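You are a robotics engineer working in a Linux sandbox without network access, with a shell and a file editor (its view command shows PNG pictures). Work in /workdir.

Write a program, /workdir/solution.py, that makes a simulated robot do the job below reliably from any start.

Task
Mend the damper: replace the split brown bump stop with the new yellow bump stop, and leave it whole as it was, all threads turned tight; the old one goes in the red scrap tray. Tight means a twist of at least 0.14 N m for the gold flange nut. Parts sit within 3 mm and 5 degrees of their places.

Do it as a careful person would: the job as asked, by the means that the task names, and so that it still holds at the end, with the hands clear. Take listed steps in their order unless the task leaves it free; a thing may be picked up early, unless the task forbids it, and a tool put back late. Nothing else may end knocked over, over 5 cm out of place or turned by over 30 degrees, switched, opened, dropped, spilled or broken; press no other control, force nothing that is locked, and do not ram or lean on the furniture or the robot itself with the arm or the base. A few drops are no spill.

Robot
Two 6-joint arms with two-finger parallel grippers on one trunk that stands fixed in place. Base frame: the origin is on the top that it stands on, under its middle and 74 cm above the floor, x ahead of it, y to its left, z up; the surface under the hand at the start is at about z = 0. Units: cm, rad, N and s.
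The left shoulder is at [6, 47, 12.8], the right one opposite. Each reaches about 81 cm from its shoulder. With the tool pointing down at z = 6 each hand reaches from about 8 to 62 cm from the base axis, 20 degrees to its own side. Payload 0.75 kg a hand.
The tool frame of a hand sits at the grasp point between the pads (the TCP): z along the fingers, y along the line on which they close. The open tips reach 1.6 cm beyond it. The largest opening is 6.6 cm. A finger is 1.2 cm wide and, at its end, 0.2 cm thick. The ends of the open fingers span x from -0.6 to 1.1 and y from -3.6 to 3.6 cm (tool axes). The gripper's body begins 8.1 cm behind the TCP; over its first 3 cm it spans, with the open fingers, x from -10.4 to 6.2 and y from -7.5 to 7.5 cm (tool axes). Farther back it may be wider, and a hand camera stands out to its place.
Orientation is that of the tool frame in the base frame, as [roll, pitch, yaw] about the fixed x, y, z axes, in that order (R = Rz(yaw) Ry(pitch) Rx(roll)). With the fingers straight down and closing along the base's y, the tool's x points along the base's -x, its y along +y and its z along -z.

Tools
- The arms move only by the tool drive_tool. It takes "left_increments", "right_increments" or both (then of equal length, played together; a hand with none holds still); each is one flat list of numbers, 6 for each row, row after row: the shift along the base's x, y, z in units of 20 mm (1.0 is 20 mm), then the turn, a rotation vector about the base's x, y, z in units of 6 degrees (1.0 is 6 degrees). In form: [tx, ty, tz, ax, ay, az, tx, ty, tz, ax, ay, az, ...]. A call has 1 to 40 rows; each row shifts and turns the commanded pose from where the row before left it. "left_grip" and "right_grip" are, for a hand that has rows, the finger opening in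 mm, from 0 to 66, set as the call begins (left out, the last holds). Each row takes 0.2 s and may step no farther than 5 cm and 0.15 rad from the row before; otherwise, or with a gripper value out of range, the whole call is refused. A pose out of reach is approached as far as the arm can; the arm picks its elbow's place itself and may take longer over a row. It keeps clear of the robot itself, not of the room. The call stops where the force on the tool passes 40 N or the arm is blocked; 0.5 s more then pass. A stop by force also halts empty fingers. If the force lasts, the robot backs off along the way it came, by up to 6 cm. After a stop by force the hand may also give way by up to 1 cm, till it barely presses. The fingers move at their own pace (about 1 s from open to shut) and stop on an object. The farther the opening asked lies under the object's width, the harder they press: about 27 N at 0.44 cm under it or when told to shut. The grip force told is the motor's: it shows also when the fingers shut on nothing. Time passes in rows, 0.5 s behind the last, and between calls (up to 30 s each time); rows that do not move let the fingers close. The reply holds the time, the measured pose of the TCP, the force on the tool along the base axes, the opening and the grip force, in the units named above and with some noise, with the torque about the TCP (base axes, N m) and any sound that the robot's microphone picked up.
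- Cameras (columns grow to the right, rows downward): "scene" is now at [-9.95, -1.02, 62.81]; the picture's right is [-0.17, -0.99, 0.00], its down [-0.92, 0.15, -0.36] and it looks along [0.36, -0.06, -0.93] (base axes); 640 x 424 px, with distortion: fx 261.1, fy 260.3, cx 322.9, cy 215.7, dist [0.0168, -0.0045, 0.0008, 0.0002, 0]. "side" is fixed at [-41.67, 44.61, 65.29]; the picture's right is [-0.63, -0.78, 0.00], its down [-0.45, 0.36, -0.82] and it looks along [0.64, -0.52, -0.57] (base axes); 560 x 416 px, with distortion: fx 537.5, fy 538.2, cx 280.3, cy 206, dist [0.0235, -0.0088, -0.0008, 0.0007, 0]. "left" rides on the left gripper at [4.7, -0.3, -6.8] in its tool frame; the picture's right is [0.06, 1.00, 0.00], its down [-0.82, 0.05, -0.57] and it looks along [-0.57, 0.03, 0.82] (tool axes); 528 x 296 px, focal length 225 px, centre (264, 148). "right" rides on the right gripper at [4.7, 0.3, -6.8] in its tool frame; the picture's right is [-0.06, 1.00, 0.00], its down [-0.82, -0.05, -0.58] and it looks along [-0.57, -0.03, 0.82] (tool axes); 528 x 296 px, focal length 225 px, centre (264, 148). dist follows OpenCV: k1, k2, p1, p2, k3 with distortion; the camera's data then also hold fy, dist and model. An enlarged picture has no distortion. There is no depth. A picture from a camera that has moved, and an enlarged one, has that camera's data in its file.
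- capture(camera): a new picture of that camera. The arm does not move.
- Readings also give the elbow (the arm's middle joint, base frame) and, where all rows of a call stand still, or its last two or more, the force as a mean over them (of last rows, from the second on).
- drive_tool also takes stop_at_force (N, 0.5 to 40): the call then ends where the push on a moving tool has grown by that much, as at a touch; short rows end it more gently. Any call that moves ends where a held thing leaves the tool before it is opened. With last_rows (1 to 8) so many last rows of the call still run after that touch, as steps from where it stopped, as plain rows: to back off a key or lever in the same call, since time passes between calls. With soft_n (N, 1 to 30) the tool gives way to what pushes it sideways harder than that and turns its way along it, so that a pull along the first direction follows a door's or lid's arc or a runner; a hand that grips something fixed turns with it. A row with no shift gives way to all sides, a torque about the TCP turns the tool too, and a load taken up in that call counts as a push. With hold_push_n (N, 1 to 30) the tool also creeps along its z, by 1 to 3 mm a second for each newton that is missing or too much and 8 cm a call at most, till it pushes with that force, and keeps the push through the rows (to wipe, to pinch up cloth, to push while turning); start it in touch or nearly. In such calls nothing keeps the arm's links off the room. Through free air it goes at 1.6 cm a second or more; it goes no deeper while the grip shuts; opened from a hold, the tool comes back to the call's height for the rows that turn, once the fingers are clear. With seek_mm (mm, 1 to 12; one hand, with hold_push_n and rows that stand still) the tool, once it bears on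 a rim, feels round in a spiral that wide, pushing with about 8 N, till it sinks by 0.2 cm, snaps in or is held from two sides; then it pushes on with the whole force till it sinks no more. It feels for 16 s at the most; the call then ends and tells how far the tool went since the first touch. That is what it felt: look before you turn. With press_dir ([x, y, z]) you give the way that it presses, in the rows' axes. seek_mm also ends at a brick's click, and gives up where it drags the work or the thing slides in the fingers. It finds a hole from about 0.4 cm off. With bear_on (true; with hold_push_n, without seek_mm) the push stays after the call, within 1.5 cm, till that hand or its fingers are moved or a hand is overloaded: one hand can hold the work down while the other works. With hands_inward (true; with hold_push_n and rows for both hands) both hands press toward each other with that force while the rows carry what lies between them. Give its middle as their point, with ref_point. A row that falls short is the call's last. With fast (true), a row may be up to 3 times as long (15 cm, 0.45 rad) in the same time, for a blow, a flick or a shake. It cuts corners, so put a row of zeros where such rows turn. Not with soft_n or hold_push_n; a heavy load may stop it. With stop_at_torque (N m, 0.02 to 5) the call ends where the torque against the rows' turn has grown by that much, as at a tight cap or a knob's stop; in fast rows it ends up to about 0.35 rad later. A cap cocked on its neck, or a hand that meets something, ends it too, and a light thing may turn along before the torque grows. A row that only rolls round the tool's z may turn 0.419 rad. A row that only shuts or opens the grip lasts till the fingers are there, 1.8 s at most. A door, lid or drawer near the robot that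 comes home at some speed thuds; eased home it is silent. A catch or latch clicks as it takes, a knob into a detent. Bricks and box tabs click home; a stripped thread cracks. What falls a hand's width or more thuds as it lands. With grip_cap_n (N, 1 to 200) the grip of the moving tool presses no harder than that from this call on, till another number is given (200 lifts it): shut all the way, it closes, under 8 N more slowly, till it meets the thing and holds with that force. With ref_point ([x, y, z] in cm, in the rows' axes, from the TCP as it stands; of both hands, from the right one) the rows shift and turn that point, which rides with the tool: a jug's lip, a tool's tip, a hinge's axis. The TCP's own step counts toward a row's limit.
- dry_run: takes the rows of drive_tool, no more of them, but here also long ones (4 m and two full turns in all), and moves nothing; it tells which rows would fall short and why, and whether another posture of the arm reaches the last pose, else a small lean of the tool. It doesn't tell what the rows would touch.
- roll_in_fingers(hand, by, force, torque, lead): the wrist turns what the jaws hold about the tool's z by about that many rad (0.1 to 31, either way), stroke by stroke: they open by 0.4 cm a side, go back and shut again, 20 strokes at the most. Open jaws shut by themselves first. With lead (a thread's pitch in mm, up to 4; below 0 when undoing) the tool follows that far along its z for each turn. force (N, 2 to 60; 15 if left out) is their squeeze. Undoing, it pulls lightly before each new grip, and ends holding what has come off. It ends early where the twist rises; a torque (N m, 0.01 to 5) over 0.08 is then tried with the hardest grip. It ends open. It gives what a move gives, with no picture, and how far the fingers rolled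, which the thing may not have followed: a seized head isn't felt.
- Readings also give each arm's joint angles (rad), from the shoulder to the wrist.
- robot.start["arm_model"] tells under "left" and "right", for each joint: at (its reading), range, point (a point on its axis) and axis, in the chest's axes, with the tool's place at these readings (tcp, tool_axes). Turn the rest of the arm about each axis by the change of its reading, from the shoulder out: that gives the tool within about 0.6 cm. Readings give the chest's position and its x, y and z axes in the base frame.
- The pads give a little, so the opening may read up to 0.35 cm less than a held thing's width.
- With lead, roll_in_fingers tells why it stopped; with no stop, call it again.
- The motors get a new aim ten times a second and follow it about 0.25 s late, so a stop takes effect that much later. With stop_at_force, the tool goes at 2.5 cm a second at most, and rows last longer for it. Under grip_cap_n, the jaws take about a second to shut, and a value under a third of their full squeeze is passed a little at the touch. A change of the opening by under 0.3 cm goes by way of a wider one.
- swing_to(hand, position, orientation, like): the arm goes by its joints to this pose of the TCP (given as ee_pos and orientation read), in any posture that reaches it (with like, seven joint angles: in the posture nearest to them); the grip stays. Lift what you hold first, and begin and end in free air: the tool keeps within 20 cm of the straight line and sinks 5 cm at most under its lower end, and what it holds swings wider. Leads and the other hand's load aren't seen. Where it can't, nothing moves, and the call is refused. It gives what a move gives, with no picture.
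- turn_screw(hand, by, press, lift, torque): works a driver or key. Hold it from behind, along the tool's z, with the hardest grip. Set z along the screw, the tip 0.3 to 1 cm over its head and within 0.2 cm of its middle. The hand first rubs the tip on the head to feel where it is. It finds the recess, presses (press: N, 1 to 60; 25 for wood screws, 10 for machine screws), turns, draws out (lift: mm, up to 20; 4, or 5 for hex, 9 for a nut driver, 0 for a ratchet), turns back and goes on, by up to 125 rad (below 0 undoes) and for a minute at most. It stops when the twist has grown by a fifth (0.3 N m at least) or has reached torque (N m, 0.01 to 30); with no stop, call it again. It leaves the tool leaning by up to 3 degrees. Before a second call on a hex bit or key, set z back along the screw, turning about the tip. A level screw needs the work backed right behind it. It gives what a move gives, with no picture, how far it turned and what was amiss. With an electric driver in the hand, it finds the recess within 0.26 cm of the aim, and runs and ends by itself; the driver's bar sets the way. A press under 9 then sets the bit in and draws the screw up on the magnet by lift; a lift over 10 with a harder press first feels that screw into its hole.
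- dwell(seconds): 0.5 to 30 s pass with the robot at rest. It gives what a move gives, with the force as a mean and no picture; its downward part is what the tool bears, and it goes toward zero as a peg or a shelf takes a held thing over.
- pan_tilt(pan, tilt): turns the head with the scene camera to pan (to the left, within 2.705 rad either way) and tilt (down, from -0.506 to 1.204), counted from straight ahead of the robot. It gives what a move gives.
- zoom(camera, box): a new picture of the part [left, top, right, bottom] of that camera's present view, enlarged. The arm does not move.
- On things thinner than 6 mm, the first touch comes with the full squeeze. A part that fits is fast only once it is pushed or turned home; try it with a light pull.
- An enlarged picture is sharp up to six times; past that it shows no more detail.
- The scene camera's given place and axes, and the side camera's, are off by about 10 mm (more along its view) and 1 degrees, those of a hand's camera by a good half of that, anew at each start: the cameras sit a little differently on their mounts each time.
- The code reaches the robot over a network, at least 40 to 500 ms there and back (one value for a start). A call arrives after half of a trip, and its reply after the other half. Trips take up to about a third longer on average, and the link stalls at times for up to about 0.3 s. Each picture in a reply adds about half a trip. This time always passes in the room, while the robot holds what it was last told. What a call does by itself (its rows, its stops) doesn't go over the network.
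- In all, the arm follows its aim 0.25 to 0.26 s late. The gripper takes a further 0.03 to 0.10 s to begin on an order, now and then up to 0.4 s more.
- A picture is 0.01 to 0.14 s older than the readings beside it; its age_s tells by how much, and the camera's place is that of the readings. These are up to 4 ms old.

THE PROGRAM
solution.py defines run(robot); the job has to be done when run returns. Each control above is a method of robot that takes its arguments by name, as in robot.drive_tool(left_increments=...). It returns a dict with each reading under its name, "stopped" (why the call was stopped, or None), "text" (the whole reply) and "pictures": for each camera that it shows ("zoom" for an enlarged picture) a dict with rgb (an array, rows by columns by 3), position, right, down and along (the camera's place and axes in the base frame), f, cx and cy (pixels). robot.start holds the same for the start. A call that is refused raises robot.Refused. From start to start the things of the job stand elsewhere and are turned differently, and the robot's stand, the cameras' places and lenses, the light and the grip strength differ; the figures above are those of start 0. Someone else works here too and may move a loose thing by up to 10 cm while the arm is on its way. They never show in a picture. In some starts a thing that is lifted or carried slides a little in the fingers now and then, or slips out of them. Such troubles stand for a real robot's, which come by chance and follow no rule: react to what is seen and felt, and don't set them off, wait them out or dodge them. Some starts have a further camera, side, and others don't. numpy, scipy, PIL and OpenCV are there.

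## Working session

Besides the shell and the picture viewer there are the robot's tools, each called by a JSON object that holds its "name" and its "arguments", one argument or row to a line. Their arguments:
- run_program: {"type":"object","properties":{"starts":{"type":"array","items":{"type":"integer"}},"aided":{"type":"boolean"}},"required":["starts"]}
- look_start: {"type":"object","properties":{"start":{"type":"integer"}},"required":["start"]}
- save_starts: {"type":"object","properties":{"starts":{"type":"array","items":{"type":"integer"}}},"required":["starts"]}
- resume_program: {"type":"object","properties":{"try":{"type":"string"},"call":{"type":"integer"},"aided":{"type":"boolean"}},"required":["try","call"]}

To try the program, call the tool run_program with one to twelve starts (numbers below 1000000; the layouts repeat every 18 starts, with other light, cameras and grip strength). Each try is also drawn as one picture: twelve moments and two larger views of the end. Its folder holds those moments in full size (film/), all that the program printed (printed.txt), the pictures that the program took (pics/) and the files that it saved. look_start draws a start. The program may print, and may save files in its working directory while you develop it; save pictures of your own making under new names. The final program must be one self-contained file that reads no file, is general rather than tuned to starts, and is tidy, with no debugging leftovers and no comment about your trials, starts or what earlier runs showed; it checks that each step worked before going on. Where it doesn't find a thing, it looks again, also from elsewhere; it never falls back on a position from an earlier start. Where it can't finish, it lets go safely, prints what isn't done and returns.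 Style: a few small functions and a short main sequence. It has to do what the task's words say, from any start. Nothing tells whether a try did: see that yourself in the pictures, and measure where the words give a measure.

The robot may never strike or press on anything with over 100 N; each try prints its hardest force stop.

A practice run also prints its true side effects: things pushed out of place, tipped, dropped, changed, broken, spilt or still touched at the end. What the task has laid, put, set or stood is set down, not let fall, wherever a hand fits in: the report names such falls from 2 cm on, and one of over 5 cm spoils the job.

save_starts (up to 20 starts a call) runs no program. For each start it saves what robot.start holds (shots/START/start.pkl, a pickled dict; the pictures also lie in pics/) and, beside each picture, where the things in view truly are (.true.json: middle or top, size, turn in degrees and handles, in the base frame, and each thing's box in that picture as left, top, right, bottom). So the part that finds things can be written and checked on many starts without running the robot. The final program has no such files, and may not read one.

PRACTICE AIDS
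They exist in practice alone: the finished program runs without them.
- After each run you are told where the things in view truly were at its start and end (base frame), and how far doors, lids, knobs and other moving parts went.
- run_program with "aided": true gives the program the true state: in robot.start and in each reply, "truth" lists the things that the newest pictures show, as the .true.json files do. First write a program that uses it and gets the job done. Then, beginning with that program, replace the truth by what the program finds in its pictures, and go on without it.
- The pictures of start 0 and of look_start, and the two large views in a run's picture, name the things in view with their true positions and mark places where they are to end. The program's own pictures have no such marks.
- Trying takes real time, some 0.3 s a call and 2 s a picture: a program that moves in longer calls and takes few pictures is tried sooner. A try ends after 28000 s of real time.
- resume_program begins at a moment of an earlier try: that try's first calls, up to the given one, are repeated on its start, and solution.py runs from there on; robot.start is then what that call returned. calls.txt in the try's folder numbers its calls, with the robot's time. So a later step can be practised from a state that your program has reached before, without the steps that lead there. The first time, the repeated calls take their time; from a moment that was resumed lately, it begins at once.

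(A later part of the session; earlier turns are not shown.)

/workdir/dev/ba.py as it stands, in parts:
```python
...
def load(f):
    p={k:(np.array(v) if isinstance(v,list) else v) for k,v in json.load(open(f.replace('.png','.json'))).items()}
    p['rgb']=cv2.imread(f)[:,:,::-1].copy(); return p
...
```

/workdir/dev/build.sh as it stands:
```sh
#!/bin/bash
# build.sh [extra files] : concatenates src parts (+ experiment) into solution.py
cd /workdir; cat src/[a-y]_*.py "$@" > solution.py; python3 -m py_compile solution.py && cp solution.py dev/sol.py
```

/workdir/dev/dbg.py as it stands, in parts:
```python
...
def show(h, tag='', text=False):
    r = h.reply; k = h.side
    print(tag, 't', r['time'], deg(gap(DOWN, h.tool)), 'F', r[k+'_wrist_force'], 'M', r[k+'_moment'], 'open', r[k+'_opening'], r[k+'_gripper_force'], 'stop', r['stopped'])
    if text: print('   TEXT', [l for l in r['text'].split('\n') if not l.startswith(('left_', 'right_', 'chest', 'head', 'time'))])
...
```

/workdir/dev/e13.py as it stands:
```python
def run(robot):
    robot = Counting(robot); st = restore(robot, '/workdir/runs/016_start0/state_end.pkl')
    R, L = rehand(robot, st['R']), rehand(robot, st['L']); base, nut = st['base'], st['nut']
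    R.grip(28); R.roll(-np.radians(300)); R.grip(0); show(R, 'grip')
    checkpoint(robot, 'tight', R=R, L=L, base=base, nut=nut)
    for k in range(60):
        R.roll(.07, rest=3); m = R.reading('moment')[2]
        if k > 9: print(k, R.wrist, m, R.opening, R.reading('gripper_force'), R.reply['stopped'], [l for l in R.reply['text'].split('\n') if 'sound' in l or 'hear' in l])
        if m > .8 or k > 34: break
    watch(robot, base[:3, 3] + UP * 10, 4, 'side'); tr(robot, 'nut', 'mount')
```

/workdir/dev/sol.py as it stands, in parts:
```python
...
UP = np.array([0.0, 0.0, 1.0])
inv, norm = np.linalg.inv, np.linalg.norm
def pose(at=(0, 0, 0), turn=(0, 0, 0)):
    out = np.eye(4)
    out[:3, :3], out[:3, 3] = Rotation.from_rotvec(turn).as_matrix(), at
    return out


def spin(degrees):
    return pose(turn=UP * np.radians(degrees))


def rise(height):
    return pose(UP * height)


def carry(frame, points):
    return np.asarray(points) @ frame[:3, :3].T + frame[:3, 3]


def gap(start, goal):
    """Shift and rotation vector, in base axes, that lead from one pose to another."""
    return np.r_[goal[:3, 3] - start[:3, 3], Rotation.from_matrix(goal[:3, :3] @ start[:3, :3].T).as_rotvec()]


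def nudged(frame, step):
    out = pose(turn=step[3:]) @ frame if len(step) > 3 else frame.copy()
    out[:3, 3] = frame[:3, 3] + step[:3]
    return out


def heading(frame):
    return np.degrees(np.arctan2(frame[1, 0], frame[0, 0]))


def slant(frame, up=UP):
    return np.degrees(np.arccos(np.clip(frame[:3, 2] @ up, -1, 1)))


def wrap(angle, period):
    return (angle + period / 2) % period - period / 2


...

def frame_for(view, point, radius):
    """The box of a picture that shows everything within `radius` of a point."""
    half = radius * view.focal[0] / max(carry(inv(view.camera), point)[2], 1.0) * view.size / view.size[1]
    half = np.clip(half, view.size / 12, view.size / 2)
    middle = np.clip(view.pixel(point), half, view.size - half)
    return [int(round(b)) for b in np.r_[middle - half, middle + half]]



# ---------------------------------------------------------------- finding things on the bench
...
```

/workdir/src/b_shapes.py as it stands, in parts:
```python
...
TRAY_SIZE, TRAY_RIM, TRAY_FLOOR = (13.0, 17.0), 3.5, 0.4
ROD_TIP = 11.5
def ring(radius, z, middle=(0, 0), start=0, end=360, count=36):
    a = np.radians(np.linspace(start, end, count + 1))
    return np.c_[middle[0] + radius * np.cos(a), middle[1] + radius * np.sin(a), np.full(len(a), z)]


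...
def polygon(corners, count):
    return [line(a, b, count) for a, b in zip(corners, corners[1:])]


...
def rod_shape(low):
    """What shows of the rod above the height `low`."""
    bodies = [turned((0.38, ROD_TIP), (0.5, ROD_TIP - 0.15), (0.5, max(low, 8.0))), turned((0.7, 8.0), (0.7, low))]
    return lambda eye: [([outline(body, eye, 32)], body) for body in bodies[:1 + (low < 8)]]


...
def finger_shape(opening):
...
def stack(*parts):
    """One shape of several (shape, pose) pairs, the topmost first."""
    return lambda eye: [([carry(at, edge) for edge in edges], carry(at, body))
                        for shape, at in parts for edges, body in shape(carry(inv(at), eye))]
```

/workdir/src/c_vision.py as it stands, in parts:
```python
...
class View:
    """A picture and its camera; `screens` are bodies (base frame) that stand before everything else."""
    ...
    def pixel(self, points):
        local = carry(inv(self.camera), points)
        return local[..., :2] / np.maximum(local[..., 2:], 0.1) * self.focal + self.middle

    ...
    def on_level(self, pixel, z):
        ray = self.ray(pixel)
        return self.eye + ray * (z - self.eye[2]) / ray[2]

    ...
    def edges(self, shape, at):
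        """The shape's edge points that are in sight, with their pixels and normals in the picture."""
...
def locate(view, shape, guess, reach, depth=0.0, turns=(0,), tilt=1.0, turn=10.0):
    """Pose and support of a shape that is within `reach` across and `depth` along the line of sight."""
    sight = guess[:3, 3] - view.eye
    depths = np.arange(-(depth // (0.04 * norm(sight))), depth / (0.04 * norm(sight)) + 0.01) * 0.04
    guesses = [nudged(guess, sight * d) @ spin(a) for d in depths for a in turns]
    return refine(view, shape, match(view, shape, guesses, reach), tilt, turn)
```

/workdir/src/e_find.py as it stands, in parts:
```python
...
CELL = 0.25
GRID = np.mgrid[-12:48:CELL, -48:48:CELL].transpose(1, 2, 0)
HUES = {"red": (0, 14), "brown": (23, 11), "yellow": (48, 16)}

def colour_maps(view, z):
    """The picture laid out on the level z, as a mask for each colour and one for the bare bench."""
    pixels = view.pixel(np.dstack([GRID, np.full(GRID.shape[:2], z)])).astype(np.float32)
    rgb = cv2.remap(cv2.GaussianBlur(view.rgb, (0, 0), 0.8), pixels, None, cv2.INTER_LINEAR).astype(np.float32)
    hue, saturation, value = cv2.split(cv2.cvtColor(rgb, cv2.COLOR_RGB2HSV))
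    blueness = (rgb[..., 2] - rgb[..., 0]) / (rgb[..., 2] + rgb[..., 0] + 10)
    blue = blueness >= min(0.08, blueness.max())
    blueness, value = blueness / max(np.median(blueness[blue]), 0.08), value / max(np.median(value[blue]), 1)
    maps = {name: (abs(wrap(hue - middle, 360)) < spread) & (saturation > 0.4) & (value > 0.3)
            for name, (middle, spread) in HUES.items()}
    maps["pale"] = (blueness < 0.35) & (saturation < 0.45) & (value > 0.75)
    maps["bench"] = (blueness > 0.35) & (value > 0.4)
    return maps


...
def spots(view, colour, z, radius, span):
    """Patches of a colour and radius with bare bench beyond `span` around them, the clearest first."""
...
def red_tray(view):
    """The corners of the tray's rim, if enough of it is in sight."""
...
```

View /workdir/pics/a.png

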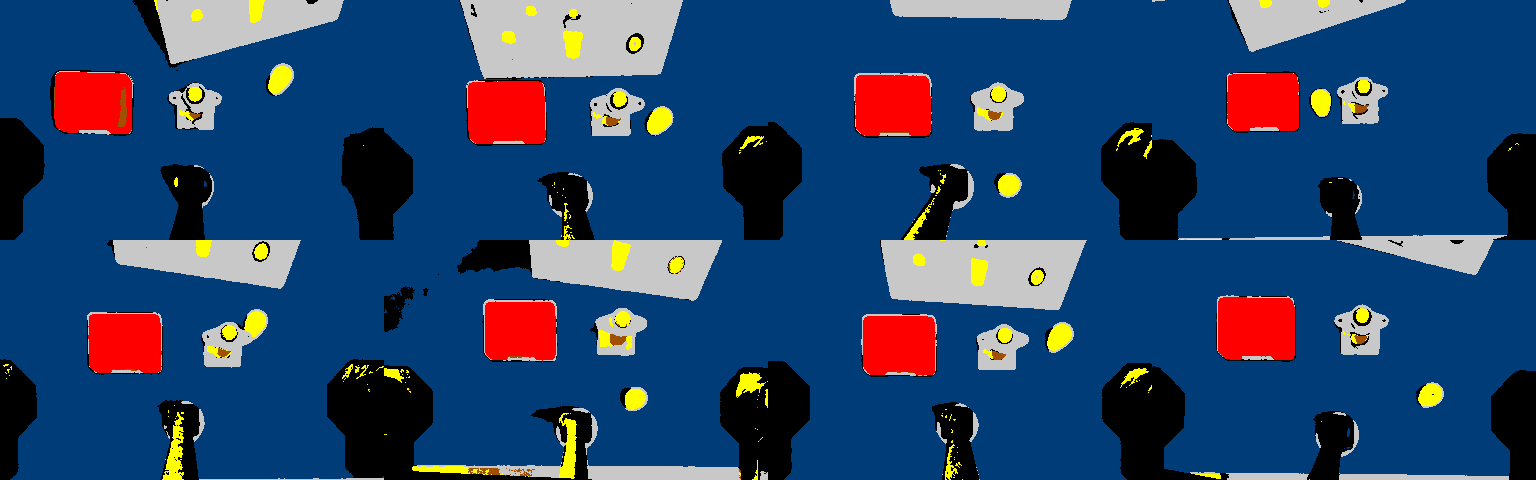

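```bash
cd /workdir && python3 - <<'E'
s=open('src/e_find.py').read()
s=s.replace("(saturation > 0.4) & (value > 0.3)","(saturation > 0.4) & (value > darkest)").replace("for name, (middle, spread) in HUES","for name, (middle, spread, darkest) in HUES")
s=s.replace('HUES = {"red": (0, 14), "brown": (23, 11), "yellow": (48, 16)}','HUES = {"red": (0, 14, 0.3), "brown": (23, 11, 0.4), "yellow": (48, 16, 0.7)}     # hue, spread, least brightness')
open('src/e_find.py','w').write(s)

s=open('src/c_vision.py').read()
s=s.replace('''    guesses = [nudged(guess, sight * d) @ spin(a) for d in depths for a in turns]
''','''    leans = np.radians([-3.5, 0, 3.5]) if tilt > 3 else [0]
    guesses = [nudged(guess, np.r_[sight * d, x, y, 0]) @ spin(a)
               for d in depths for a in turns for x in leans for y in leans]
''')
s+='''

def frame_for(view, point, radius):
    """The box of a picture that shows everything within `radius` of a point."""
    half = radius * view.focal[0] / max(carry(inv(view.camera), point)[2], 1.0) * view.size / view.size[1]
    half = np.clip(half, view.size / 12, view.size / 2)
    middle = np.clip(view.pixel(point), half, view.size - half)
    return [int(round(b)) for b in np.r_[middle - half, middle + half]]
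'''
open('src/c_vision.py','w').write(s)
E
cat > src/d_hand.py <<'E'


# ---------------------------------------------------------------- the head and the hands

DOWN = pose(turn=(0, np.pi, 0))     # the tool on an upright part, closing along the part's y
TIPS = 1.6                          # how far the fingertips reach beyond the TCP
WRIST = 2.9                         # the wrist's usable turn, either way
CLEAR = ROD_TIP + 3                 # the height at which things pass over the damper
WIDE = 66
HAND_BOXES = np.array([[(-1.5, -4.6, -0.7), (1.3, 4.6, TIPS)], [(-2.5, -6.0, -3.5), (1.8, 6.0, -0.7)],
                       [(-3.5, -7.5, -8.1), (2.6, 7.5, -3.5)], [(2.6, -2.0, -8.1), (6.5, 2.0, -5.8)],
                       [(-10.4, -7.5, -25.0), (6.2, 7.5, -8.1)]])


class Trouble(Exception):
    """A step that did not work."""


class Head:
    def __init__(self, robot):
        self.robot, self.plain, self.correction = robot, robot.start["pictures"]["scene"], np.eye(4)

    def look(self, point, radius):
        """An enlarged picture of what lies within `radius` of a point."""
        box = frame_for(View(self.plain, self.correction), point, radius)
        return View(self.robot.zoom(camera="scene", box=box)["pictures"]["zoom"], self.correction)

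    def calibrate(self, seen, true):
        """Turn the camera so that a point that it saw at one place comes to lie at the true one."""
        seen, true = (carry(inv(View(self.plain).camera), point) for point in (seen, true))
        self.correction = pose(turn=np.cross(seen, true) / norm(seen) / norm(true))


class Hand:
    def __init__(self, robot, side):
        self.robot, self.side, self.reply = robot, side, robot.start
        self.shoulder = np.array([6.0, 47.0 if side == "left" else -47.0, 12.8])
        self.home = pose((22, self.shoulder[1] * 0.64, 26)) @ DOWN
        self.plain = robot.start["pictures"][side]
        self.mounting = inv(self.tool) @ View(self.plain).camera
        self.correction = np.eye(4)         # from the camera's given place to its true one
        self.aim = DOWN                     # the orientation last commanded
        self.load, self.held = None, None   # the part in the fingers, and its pose in the tool frame

    def reading(self, name):
        return np.array(self.reply[f"{self.side}_{name}"])

    @property
    def tool(self):
        return pose(self.reading("ee_pos"), Rotation.from_euler("xyz", self.reading("orientation")).as_rotvec())

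    @property
    def wrist(self):
        return self.reading("joint angles")[-1]

    @property
    def twist(self):
        """The clockwise torque that the fingers put on what they hold."""
        return -self.reading("moment") @ self.tool[:3, 2]

    def holds(self, part):
        return -0.45 < self.reading("opening") - part.width < 0.35 and self.reading("gripper_force") > 5

    def reaches(self, tool):
        return 28 < norm(carry(tool, -20.6 * UP) - self.shoulder) < 59

    def drive(self, step=(0, 0, 0), pace=2.0, swing=0.13, rest=0, grip=None, **options):
        """Shift and turn the commanded pose, by `pace` cm and `swing` rad a row, then stand for `rest` rows."""
        step = np.r_[step, np.zeros(6 - len(step))]
        count = int(np.clip(np.ceil(max(norm(step[:3]) / pace, norm(step[3:]) / swing)), 1, 40 - rest))
        row = np.r_[step[:3] / 2, np.degrees(step[3:]) / 6] / count
        options[f"{self.side}_increments"] = row.tolist() * count + [0.0] * 6 * rest
        if grip is not None:
            options[f"{self.side}_grip"] = grip
        self.reply = self.robot.drive_tool(**options)
        self.aim = self.tool if self.reply["stopped"] else nudged(self.aim, step)
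        if self.load and not self.holds(self.load):
            part, self.load = self.load, None
            raise Trouble(f"the {part.name} slipped out of the fingers")
        return self.reply["stopped"]

    def roll(self, angle, swing=0.4, **options):
        """Turn about the fingers' own axis; a positive angle is clockwise from behind the hand."""
        return self.drive(np.r_[0, 0, 0, self.aim[:3, 2] * angle], swing=swing, **options)

    def press(self, way, force=5, seconds=2.0, step=(0, 0, 0), **options):
        """Creep the given way till the tool pushes with `force`; gives how far it went."""
        before = self.tool[:3, 3]
        self.drive(step, rest=int(seconds * 5) - 1, hold_push_n=force, press_dir=way.tolist(), **options)
        return (self.tool[:3, 3] - before) @ way

    def move(self, goal, within=0.8, pace=2.0):
        """Go to a pose, correcting for the sag and friction of the joints."""
        turn = wrap(self.wrist + gap(self.tool, goal)[3:] @ self.tool[:3, 2], 2 * np.pi) - self.wrist
        if abs(turn) > 1.5:
            self.roll(turn)
        for _ in range(7):
            miss = gap(self.tool, goal)
            if norm(miss[:3] * [1, 1, 0.6]) < within and norm(miss[3:]) < 0.008 + within / 20:
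                return
            if self.drive(miss, pace):
                raise Trouble(f"the {self.side} hand was {self.reply['stopped']}")
        if norm(gap(self.tool, goal)[:3]) > 2:
            raise Trouble(f"the {self.side} hand cannot get there")

    def travel(self, goal, within=0.8):
        """Go to a pose by way of the free air over the damper."""
        height = CLEAR + max(TIPS, self.load.hold if self.load else 0)
        if norm(gap(self.tool, goal)[:2]) > 2:
            for at in (self.tool, goal):
                if at[2, 3] < height - 1:
                    self.move(nudged(at, UP * (height - at[2, 3])), 1.0)
        self.move(goal, within)

    def close_on(self, part, at):
        self.drive(rest=4, grip=0)
        if not self.holds(part):
            raise Trouble(f"the fingers missed the {part.name}")
        self.load, self.held = part, inv(self.tool) @ at

    def open(self, millimetres=WIDE):
        self.load = None
        self.drive(rest=4, grip=min(millimetres, WIDE))

    def look(self, point, radius, past_load=True):
        """An enlarged picture of what lies within `radius` of a point."""
        view = View(self.plain)
        view.camera = self.tool @ self.mounting @ self.correction
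        picture = self.robot.zoom(camera=self.side, box=frame_for(view, point, radius))["pictures"]["zoom"]
        screens = bodies(finger_shape(float(self.reading("opening"))), self.tool)
        if self.load and past_load:
            screens += bodies(self.load.shape, self.tool @ self.held)
        return View(picture, self.correction, screens)

    def check_load(self):
        """See how the part now sits in the fingers."""
        part, guess = self.load, self.tool @ self.held
        view = self.look(part.middle(guess), part.span + 1.5, past_load=False)
        self.held = inv(self.tool) @ part.sight(view, guess, reach=min(part.height / 2, 1.5), tilt=part.height)

    def calibrate(self):
        """Find where the camera really sits, from how the fingers appear in it."""
        for shift in (0, -6, 6):
            self.travel(nudged(self.home, np.array([shift, 0, 0])), 2)
            view = View(self.robot.zoom(camera=self.side, box=[114, 60, 414, 228])["pictures"]["zoom"])
            shape = finger_shape(float(self.reading("opening")))
            fingers, support = locate(view, shape, self.tool, 2.2, 2.0, tilt=0.6, turn=0.6)
            if support > 0.8:
                self.correction = inv(view.camera) @ self.tool @ inv(fingers) @ view.camera
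                return
        raise Trouble(f"the {self.side} camera does not show its fingers")


def clearance(tool, points):
    """How far the open hand at this pose stays from some points."""
    local = carry(inv(tool), points)[:, None]
    return norm(np.maximum(np.maximum(HAND_BOXES[:, 0] - local, local - HAND_BOXES[:, 1]), 0), axis=2).min()
E
cat >> src/b_shapes.py <<'E'


def blank(shape):
    """A shape that only hides what is behind it."""
    return lambda eye: [([], body) for _, body in shape(eye)]


def bodies(shape, at):
    return [carry(at, body) for _, body in shape(np.array([5.0, 0.0, 30.0]))]
E
cat > src/f_parts.py <<'E'


# ---------------------------------------------------------------- the damper and its parts

SURE = 0.6      # the share of a shape's edges that a picture has to bear out


class Part:
    """A part of the damper: how it looks, where it sits on the rod and how the fingers take it."""

    def __init__(self, name, shape, colour, *, seat, height, span, width, hold, period):
        self.name, self.shape, self.colour = name, shape, colour
        self.seat, self.height, self.span = seat, height, span      # span: its largest radius
        self.width, self.hold = width, hold     # the opening on it, and the TCP's height over its underside
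        self.period = period                    # the turn after which it looks the same; 0 if it is round
        self.place = rise(seat)                 # its pose on the damper
        self.at = None                          # its pose where it was last seen on the bench

    def middle(self, at):
        return carry(at, UP * self.height / 2)

    def fit(self, view, guess, reach, tilt=1.5, any_turn=False):
        turns = np.arange(-self.period / 2, self.period / 2, 10) if any_turn and self.period else (0,)
        return locate(view, self.shape, guess, reach, min(reach, 1.5), turns, tilt, 10 if self.period else 0.1)

    def sight(self, view, guess, reach, **options):
        at, support = self.fit(view, guess, reach, **options)
        if support < SURE:
            raise Trouble(f"the {self.name} is not where it should be")
        return at


class Damper:
    """The stand and the parts on it, the topmost first. Each hand has its own idea of where it is."""

    def __init__(self, parts):
        self.parts, self.frames = list(parts), {}

    def shape(self, without=None):
        layers = [(blank(part.shape) if part is without or part.shape is nut_shape else part.shape, part.place)
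                  for part in self.parts]
        top = max([part.seat + part.height for part in self.parts], default=1.8)
        rod = [(rod_shape(top), np.eye(4))] if top < ROD_TIP - 0.5 else []
        return stack(*rod, *layers, (foot_shape, np.eye(4)))

    def sight(self, hand, reach=0.8, tilt=1.5, without=None):
        """Look where the damper stands; gives the picture."""
        frame, shape = self.frames[hand], self.shape(without)
        view = hand.look(carry(frame, UP * 7), 5.5 + reach)
        if reach > 2:
            frame, reach, tilt = locate(view, shape, frame, reach, 2.0)[0], 1.2, 6
        frame, support = locate(view, shape, frame, reach, reach / 2, (-5, 0, 5) if tilt > 3 else (0,), tilt, 2 * tilt)
        if support < SURE:
            raise Trouble(f"the {hand.side} hand does not see the damper")
        self.frames[hand] = frame
        return view

    def inspect(self, hand, part):
        """Measure how high and how turned the topmost part sits on the rod."""
        view, frame = self.sight(hand, without=part), self.frames[hand]
        at = inv(frame) @ part.sight(view, frame @ part.place, reach=0.6, tilt=0.4, any_turn=part.period < 90)
        eye, middle = carry(inv(frame), view.eye), part.middle(at)
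        on_axis = eye - (middle - eye) * (eye[:2] @ (middle - eye)[:2]) / norm((middle - eye)[:2]) ** 2
        part.place = rise(on_axis[2] - part.height / 2) @ spin(heading(at))
        return part.place[2, 3]
E
cat > src/g_job.py <<'E'


# ---------------------------------------------------------------- the job

PITCH = 0.15            # of the rod's thread
ON_TIP = 11.35          # the height of the nut when it lies free on the rod's tip
TIGHT, FIRM = 0.15, 0.18    # the least twist (N m) that is accepted, and the twist aimed at
MIDDLE = np.array([18.0, 0.0, 0.0])
POLE = np.vstack([ring(5, 9, count=12)] + [ring(2.5, z, (2 - z / 4.5, 0), count=8) for z in range(12, 36, 3)])


class Job:
    def __init__(self, robot):
        self.head, self.left, self.right = Head(robot), Hand(robot, "left"), Hand(robot, "right")
        stop = dict(seat=1.8, height=5.5, span=2.3, width=4.6, hold=4.7, period=0)
        self.old = Part("brown stop", stop_shape, "brown", **stop)
        self.new = Part("yellow stop", stop_shape, "yellow", **stop)
        self.mount = Part("mount", mount_shape, "pale", seat=8.0, height=2.4, span=5.6, width=4.8, hold=2.6, period=180)
        self.nut = Part("nut", nut_shape, "yellow", seat=10.4, height=1.1, span=1.1, width=1.7, hold=1.95, period=60)
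        self.damper = Damper([self.nut, self.mount, self.old])
        self.level = {}     # for each hand, the bench's tilt and height as its readings have them
        self.tray = None

    # ---- looking around

    def eyes(self):
        """Cameras to search with: the head's first, then each hand's from several places."""
        yield self.head
        for hand in (self.right, self.left):
            hand.travel(hand.home, 2)
        yield self.head
        for hand in (self.right, self.left):
            for x, y in ((20, 0.2), (28, 0.5), (10, 0.5), (26, 0.05)):
                hand.travel(pose((x, y * hand.shoulder[1], 27)) @ DOWN, 2)
                yield hand
            hand.travel(hand.home, 2)

    def search(self, name, colour, z, radius, span, fit):
        """Look for a patch of colour whose close-up bears out a shape; `fit` gives pose and support."""
        for eye in self.eyes():
            for spot in spots(eye.look(MIDDLE, 32), colour, z, radius, span):
                at, support = fit(eye.look(spot, span + 4), spot)
                if support > SURE:
                    return at
        raise Trouble(f"the {name} is nowhere to be seen")

    def find_damper(self):
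        def fit(view, spot):
            at, support = locate(view, self.damper.shape(), pose(spot * [1, 1, 0]), 3, 0, range(-90, 90, 15), 2)
            return pose(view.on_level(view.pixel(at[:3, 3]), 0)) @ spin(heading(at)), support

        seen = self.search("damper", "pale", 5, 4, 7.5, fit)
        self.damper.frames[self.right] = seen
        self.meet_damper(self.right, rise(22) @ DOWN)
        true = self.damper.frames[self.right]
        self.head.calibrate(carry(seen, UP * 9), carry(true, UP * 9))
        self.damper.frames[self.left] = pose(carry(true, UP * 9) * [1, 1, 0]) @ spin(heading(true))

    def meet_damper(self, hand, lookout):
        """A hand's first sight of the damper, which also shows how far its readings are off the level."""
        for reach in (5, 2.5):
            hand.travel(self.damper.frames[hand] @ lookout, 0.5)
            self.damper.sight(hand, reach)
        frame = self.damper.frames[hand]
        self.level[hand] = frame @ spin(-heading(frame))
        self.level[hand][:2, 3] = 0

    def on_bench(self, hand, point):
        return nudged(self.level[hand], point * [1, 1, 0])

    def find(self, hand, part):
        def fit(view, spot):
            at, support = part.fit(view, pose(spot * [1, 1, 0]), 2.5, any_turn=True)
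            return self.on_bench(hand, view.on_level(view.pixel(at[:3, 3]), 0)) @ spin(heading(at)), support

        part.at = self.search(part.name, part.colour, part.height * 0.6, part.width / 2, part.span + 1, fit)

    def find_tray(self):
        for eye in self.eyes():
            corners = red_tray(eye.look(MIDDLE, 32))
            if corners is not None:
                self.tray = corners
                return corners.mean(axis=0)
        raise Trouble("the red tray is nowhere to be seen")

    def free_spot(self, hand):
        """A place on the bench with room for the hand, near the damper."""
        bare = cv2.medianBlur(colour_maps(self.head.look(MIDDLE, 32), 0)["bench"].astype(np.uint8), 3)
        room = cv2.distanceTransform(bare, cv2.DIST_L2, 3) * CELL
        damper, shoulder, pole = (norm(GRID - point[:2], axis=2)
                                  for point in (self.damper.frames[hand][:3, 3], hand.shoulder, np.zeros(2)))
        allowed = (damper > 16) & (pole > 18) & (shoulder > 22) & (shoulder < 46) & (GRID[..., 0] > 4)
        cell = np.unravel_index(np.argmax(np.where(allowed, np.minimum(room, 10) - 0.2 * damper, -np.inf)), room.shape)
        return self.on_bench(hand, np.r_[GRID[cell], 0])

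    # ---- taking and setting down

    def choose_grasp(self, hand, part, at):
        """The tool's pose on a part: as straight as its reach and the things around allow."""
        around = [POLE] if part in self.damper.parts else [POLE] + bodies(self.damper.shape(), self.damper.frames[hand])
        around = np.vstack(around + polygon(np.r_[self.tray, self.tray[:1]], 8))

        def cost(grasp):
            tool = at @ grasp
            lifted = nudged(tool, UP * (CLEAR - at[2, 3]))
            awkward = slant(tool @ DOWN, at[:3, 2]) + 0.1 * abs(heading(tool @ DOWN))
            return awkward + 30 * max(0, 2 - clearance(tool, around)) + 1000 * (not hand.reaches(lifted))

        return min((spin(yaw) @ rise(part.hold) @ pose(turn=(0, -np.radians(lean), 0)) @ DOWN
                    for yaw in range(0, 360, part.period or 15) for lean in (0, 10, 20, 30)), key=cost)

    def take_off(self, hand, part):
        """Draw a part off the rod."""
        damper = self.damper
        grasp = part.place @ self.choose_grasp(hand, part, damper.frames.get(hand) @ part.place)
        lookout = grasp @ rise(-19 + grasp[2, 3])
        if hand not in self.level:
            self.meet_damper(hand, lookout)
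        hand.open()
        hand.travel(damper.frames[hand] @ lookout, 0.5)
        for back, reach in ((5, 1.8), (2, 1.0), (0, 1.0)):
            damper.sight(hand, reach)
            hand.move(damper.frames[hand] @ grasp @ rise(-back), 0.15 + back / 15, pace=1)
        hand.close_on(part, damper.frames[hand] @ part.place)
        damper.parts.remove(part)
        hand.drive(UP * (CLEAR - 1 - part.seat), pace=0.5, soft_n=2)

    def fetch(self, hand, part):
        """Pick a part up from the bench."""
        if part.at is None:
            self.find(hand, part)
        hand.open(part.width * 10 + 20)
        hand.travel(part.at @ self.choose_grasp(hand, part, part.at) @ rise(-9), 0.5)
        part.at = part.sight(hand.look(part.middle(part.at), part.span + 4), part.at, reach=3, any_turn=True)
        grasp = self.choose_grasp(hand, part, part.at)
        for back in (4.5, 1.5):
            hand.move(part.at @ grasp @ rise(-back), 0.3, pace=1.5)
            part.at = part.sight(hand.look(part.middle(part.at), part.span + 2), part.at, reach=1)
        hand.move(part.at @ grasp, 0.12, pace=1)
        hand.close_on(part, part.at)
        part.at = None

    def set_down(self, hand, spot):
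        """Lower the held part till it rests at a pose, let go, and see that it stands."""
        part = hand.load
        hand.travel(nudged(spot, UP * 3) @ inv(hand.held), 0.5)
        hand.check_load()
        for _ in range(6):
            if hand.press(-UP) < 0.1:
                break
        if (hand.tool @ hand.held)[2, 3] > spot[2, 3] + 2:
            raise Trouble(f"something is in the way of the {part.name}")
        at = hand.tool @ hand.held
        hand.open(part.width * 10 + 14)
        hand.drive(hand.tool[:3, 2] * -5)
        part.at = part.sight(hand.look(part.middle(at), part.span + 2.5), at, reach=1.5)

    def put_on(self, hand, part):
        """Thread the held part onto the rod and lower it as far as it goes."""
        damper, end = self.damper, ON_TIP if part is self.nut else part.seat
        hand.travel(damper.frames[hand] @ rise(CLEAR + part.hold) @ DOWN, 0.5)
        hand.check_load()
        damper.sight(hand, 1.8, tilt=2.5)
        if part is self.nut:
            hand.roll(-WRIST - hand.wrist)

        def place():
            return inv(damper.frames[hand]) @ hand.tool @ hand.held

        yaw = heading(place()) - (wrap(heading(place()), 180) if part is self.mount else 0)

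        def centred(height):
            return damper.frames[hand] @ rise(height) @ spin(yaw) @ inv(hand.held)

        for _ in range(4):
            hand.move(centred(ROD_TIP + 0.7), 0.1, pace=1)
            damper.sight(hand, tilt=1)
            if norm(place()[:2, 3]) < 0.13:
                break
        stalls = 0
        while stalls < 3:
            sunk = hand.press(-UP, 6, 1.6, gap(hand.tool, centred(place()[2, 3])))
            if sunk < 0.3 and place()[2, 3] > end + 0.35:
                hand.check_load()
            if sunk < 0.3 and place()[2, 3] > end + 0.35:
                stalls += 1
                hand.press(-UP, 6, 4, seek_mm=3)
            damper.sight(hand, tilt=0.5)
            if sunk < 0.1 and place()[2, 3] < end + 0.35:
                part.place = rise(place()[2, 3]) @ spin(heading(place()))
                return
        raise Trouble(f"the {part.name} does not go onto the rod")

    # ---- the nut

    def grip_nut(self, way):
        """Take the nut on the rod by its flats, with the wrist wound back for a stroke (1 tightens, -1 undoes)."""
        hand, nut = self.right, self.nut
        hand.open(28)
        for looks in range(5):
            at = self.damper.frames[hand] @ nut.place
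            now = heading(inv(at) @ hand.tool @ DOWN)
            yaw = way * 60 * ((way * now + np.degrees(WRIST + way * hand.wrist) + 4) // 60)
            goal = at @ spin(yaw) @ rise(nut.hold) @ DOWN
            if looks and norm(gap(hand.tool, goal)[:3] * [1, 1, 0.7]) < 0.15 and abs(now - yaw) < 3:
                break
            if abs(now - yaw) > 10:
                hand.roll(np.radians(now - yaw))
            hand.move(goal, 0.1, pace=1)
            self.damper.inspect(hand, nut)
        hand.drive(rest=4, grip=0)
        if not hand.holds(nut):
            raise Trouble("the fingers missed the nut")
        return nut.place[2, 3]

    def stroke(self, way, **options):
        """Turn the gripped nut as far as the wrist goes; tells whether it was stopped."""
        hand, before = self.right, self.right.wrist
        stopped = hand.roll(way * WRIST - before, **options)
        angle = hand.wrist - before
        height = np.clip(self.nut.place[2, 3] - PITCH * angle / 2 / np.pi, self.nut.seat, ON_TIP)
        self.nut.place = rise(height) @ spin(heading(self.nut.place) - np.degrees(angle))
        return stopped

    def over_nut(self):
        hand, damper = self.right, self.damper
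        hand.open(28)
        for height in (7, 3):
            hand.travel(damper.frames[hand] @ rise(self.nut.place[2, 3] + self.nut.hold + height) @ DOWN, 0.3)
            damper.sight(hand, 1.8)
        damper.inspect(hand, self.nut)

    def unscrew(self):
        hand, nut = self.right, self.nut
        self.over_nut()
        for _ in range(14):
            self.grip_nut(-1)
            self.stroke(-1)
            if nut.place[2, 3] > ON_TIP - 0.1 and hand.holds(nut):
                held = inv(hand.tool) @ self.damper.frames[hand] @ nut.place
                if hand.press(UP) > 0.7:
                    hand.load, hand.held = nut, rise(nut.hold) @ DOWN
                    self.damper.parts.remove(nut)
                    return
        raise Trouble("the nut does not come off")

    def start_nut(self):
        """Give the nut on the rod's tip its first turn, and feel that the thread has caught."""
        hand = self.right
        self.stroke(1, hold_push_n=3, press_dir=[0, 0, -1])
        if hand.press(UP, seconds=1.6) > 0.6:
            raise Trouble("the nut has not caught the thread")

    def tighten(self):
        hand, nut, idle = self.right, self.nut, [0.03]
        for _ in range(16):
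            height = self.grip_nut(1)
            if not self.stroke(1, stop_at_torque=0.07):
                hand.drive(rest=3)
                idle.append(hand.twist)
            elif nut.place[2, 3] > nut.seat + 0.2:
                self.stroke(-1)
            else:
                peak = 0
                while peak < FIRM and hand.wrist < WRIST and hand.holds(nut):
                    hand.roll(0.04, rest=4)
                    peak = max(peak, hand.twist - np.median(idle))
                if peak >= TIGHT:
                    return
        raise Trouble("the nut does not get tight")

    # ---- the steps

    def begin(self):
        for hand in (self.left, self.right):
            hand.calibrate()
        self.find_damper()
        self.find_tray()

    def remove_nut(self):
        self.unscrew()
        self.set_down(self.right, self.free_spot(self.right))

    def remove_mount(self):
        self.take_off(self.right, self.mount)
        self.set_down(self.right, self.free_spot(self.right))

    def scrap_old(self):
        hand = self.left
        self.right.travel(self.right.home, 2)
        self.take_off(hand, self.old)
        spot = nudged(self.on_bench(hand, self.find_tray()), UP * TRAY_FLOOR)
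        self.set_down(hand, spot @ spin(heading(hand.tool @ hand.held)))
        hand.travel(hand.home, 2)

    def refit(self, part):
        hand = self.right
        self.fetch(hand, part)
        self.put_on(hand, part)
        if part is self.nut:
            self.start_nut()
        self.damper.parts.insert(0, part)
        hand.open(part.width * 10 + 14)
        if part is not self.nut:
            hand.move(self.damper.frames[hand] @ rise(CLEAR) @ DOWN, 0.5, pace=1)
            if abs(self.damper.inspect(hand, part) - part.seat) > 0.3:
                raise Trouble(f"the {part.name} is not on its seat")
            part.place = rise(part.seat)

    def finish(self):
        self.tighten()
        self.right.open(28)
        self.right.drive(UP * 5)
        self.right.travel(self.right.home, 2)


def run(robot):
    job = Job(robot)
    job.begin()
    job.remove_nut()
    job.remove_mount()
    job.scrap_old()
    for part in (job.new, job.mount, job.nut):
        job.refit(part)
    job.finish()
E
cat > dev/trace.py <<'E'

# ---- dev tracing: wraps the finished classes
import pickle, time, traceback
np.set_printoptions(precision=2, suppress=True, linewidth=200)
def deg(g): return np.r_[g[:3], np.degrees(g[3:])]
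_S = dict(n=0, k=0, t=0, truth={}, job=None)
class _Robot:
    def __init__(self, robot): self._r, self.start, self.Refused = robot, robot.start, robot.Refused; self.note(robot.start)
    def note(self, r):
        _S['t'] = r.get('time', _S['t'])
        for t in r.get('truth', []) or []: _S['truth'][t['name']] = t
        if r.get('stopped'): log('STOP', r['stopped'][:110])
        for l in r.get('text', '').split('\n'):
            if 'sound' in l or 'heard' in l: log('SOUND', l)
    def __getattr__(self, k):
        f = getattr(self._r, k)
        def call(**a):
            r = f(**a); _S['n'] += 1; self.note(r); return r
        return call
_log = open('trace.txt', 'w', buffering=1)
def log(*a): print(f"[{_S['n']} {_S['t']:.0f}s]", *a, file=_log)
def tr(): return {k.split()[-3 if 'bump' in k else -1]: (t['centre'], t['yaw'], t['tilt']) for k, t in _S['truth'].items() if any(w in k for w in ('nut', 'mount', 'bump'))}
_locate = locate
def locate(view, shape, guess, reach, *a, **k):
    at, s = _locate(view, shape, guess, reach, *a, **k); _S['k'] += 1
    im = view.rgb[:, :, ::-1].copy()
    for u in view.edges(shape, at)[1]: cv2.circle(im, tuple((u * 16).astype(int)), 12, (255, 0, 255), -1, shift=4)
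    cv2.putText(im, f"{_S['k']} {s:.2f}", (4, im.shape[0] - 6), 0, .6, (255, 255, 255), 2); cv2.imwrite(f"fit_{_S['k']:03d}.jpg", im)
    log(f"   fit{_S['k']} {getattr(shape, '__name__', '')[:5]} {s:.2f}", deg(gap(guess, at))); return at, s
def _wrap(cls, name, after=None):
    f = getattr(cls, name)
    def g(self, *a, **k):
        what = ' '.join(getattr(x, 'name', None) or getattr(x, 'side', None) or '' for x in a)
        if after is None: log('>', name, what)
        try: r = f(self, *a, **k)
        except Trouble as e: log('TROUBLE in', name, what, e); raise
        if after: log('  ', name, what, *after(self, r, *a))
        return r
    setattr(cls, name, g)
for _n in [n for n in vars(Job) if callable(getattr(Job, n)) and n[0] != '_' and n not in ('eyes', 'on_bench', 'choose_grasp', 'grip_nut', 'stroke', 'free_spot')]: _wrap(Job, _n)
_wrap(Job, 'grip_nut', lambda s, r, w: (round(r, 2), round(heading(s.nut.place)), 'open', s.right.reading('opening'), s.right.reading('gripper_force'), 'q7', s.right.wrist, tr().get('nut', '')))
_wrap(Job, 'stroke', lambda s, r, w: (round(s.right.twist, 3), s.right.reading('wrist_force'), 'open', s.right.reading('opening')))
_wrap(Job, 'choose_grasp', lambda s, r, h, p, at: (deg(gap(DOWN, at @ r)),))
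_wrap(Job, 'free_spot', lambda s, r, h: (r[:3, 3],))
_wrap(Hand, 'press', lambda s, r, *a: (round(r, 2), 'z', s.tool[2, 3], s.reading('wrist_force'), *((deg(gap(np.eye(4), inv(_S['job'].damper.frames[s]) @ s.tool @ s.held)),) if s.load else ())))
_wrap(Hand, 'check_load', lambda s, r: (deg(gap(np.eye(4), DOWN @ s.held)),))
_wrap(Hand, 'close_on', lambda s, r, *a: (s.reading('opening'), s.reading('gripper_force'), deg(gap(np.eye(4), DOWN @ s.held))))
_wrap(Damper, 'inspect', lambda s, r, h, p: (round(r, 2), round(heading(p.place), 1)))
_roll = Hand.roll
def _r(self, angle, **k):
    r = _roll(self, angle, **k)
    if 0 < angle < .1: log('   step', self.wrist, round(self.twist, 3), self.reading('opening'))
    return r
Hand.roll = _r
_init = Job.__init__
def _i(self, robot): _init(self, robot); _S['job'] = self
Job.__init__ = _i
_run = run
def run(robot):
    try: _run(_Robot(robot))
    except Trouble as e: print('TROUBLE', e, _S['n'])
    except Exception: log(traceback.format_exc()); print(traceback.format_exc()[-400:])
E
dev/build.sh dev/trace.py
```

```text
(no output)
```

{"name": "run_program", "arguments": {
  "starts": [3]
}}

```text
start 3: the program ran to its end; ended at 260 s after 165 calls; force stops 0; side effects: none; picture: runs/019_start3/film.png
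truly, at the start (base frame, cm): yellow bump stop middle [3.7, -24.2, 2.8], turned -179.0 degrees; top mount middle [23.0, -5.0, 9.2], turned -90.0 degrees; gold flange nut middle [23.0, -5.0, 10.9], turned -90.0 degrees; split brown bump stop middle [23.0, -5.0, 4.6], turned -90.0 degrees; scrap top [24.5, 19.0, 0.4], turned -90.0 degrees; red scrap tray middle [24.5, 19.0, 1.8], turned -90.0 degrees; leaflet middle [55.7, -0.2, 13.3], turned -83.0 degrees
truly, at the end (base frame, cm): yellow bump stop middle [-3.5, -20.7, 2.8], turned 170.0 degrees; top mount middle [8.7, -15.3, 1.2], turned -89.0 degrees; gold flange nut middle [16.5, -19.9, 0.6], turned -91.0 degrees; split brown bump stop middle [23.1, 17.8, 3.2], turned -90.0 degrees; scrap top [24.6, 18.9, 0.4], turned -90.0 degrees; red scrap tray middle [24.6, 18.9, 1.8], turned -90.0 degrees
TROUBLE the yellow stop is not where it should be 165
```

```bash
cd /workdir && ls && wc -l src/*.py dev/*.py && ls runs | tail -30
```

```text
__pycache__
dev
pics
runs
shots
solution.py
src
start0
    51 src/a_geometry.py
   100 src/b_shapes.py
   123 src/c_vision.py
   157 src/d_hand.py
    52 src/e_find.py
    65 src/f_parts.py
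   325 src/g_job.py
    81 dev/ba.py
    44 dev/dbg.py
    13 dev/dv.py
    15 dev/e1.py
    30 dev/e10.py
    43 dev/e11.py
    55 dev/e12.py
    10 dev/e13.py
    26 dev/e2.py
    21 dev/e3.py
    18 dev/e4.py
    20 dev/e5.py
    49 dev/e6.py
    65 dev/e7.py
    28 dev/e8.py
     5 dev/e9.py
    29 dev/he.py
    40 dev/he2.py
    31 dev/he3.py
    19 dev/kin.py
    41 dev/lib0.py
    16 dev/sheet.py
   935 dev/sol.py
     9 dev/t1.py
    14 dev/t2.py
    31 dev/t3.py
    21 dev/t4.py
    12 dev/t5.py
    62 dev/trace.py
  2656 total
002_start1
003_start0
004_start0
005_start0
006_start0
006_start1
006_start12
006_start15
006_start5
006_start9
007_start0
008_start0
009_start0
009_start9
010_start0
011_start0
012_start0
013_start0
014_start0
015_start0
016_start0
017_start0
018_start0
019_start3
```

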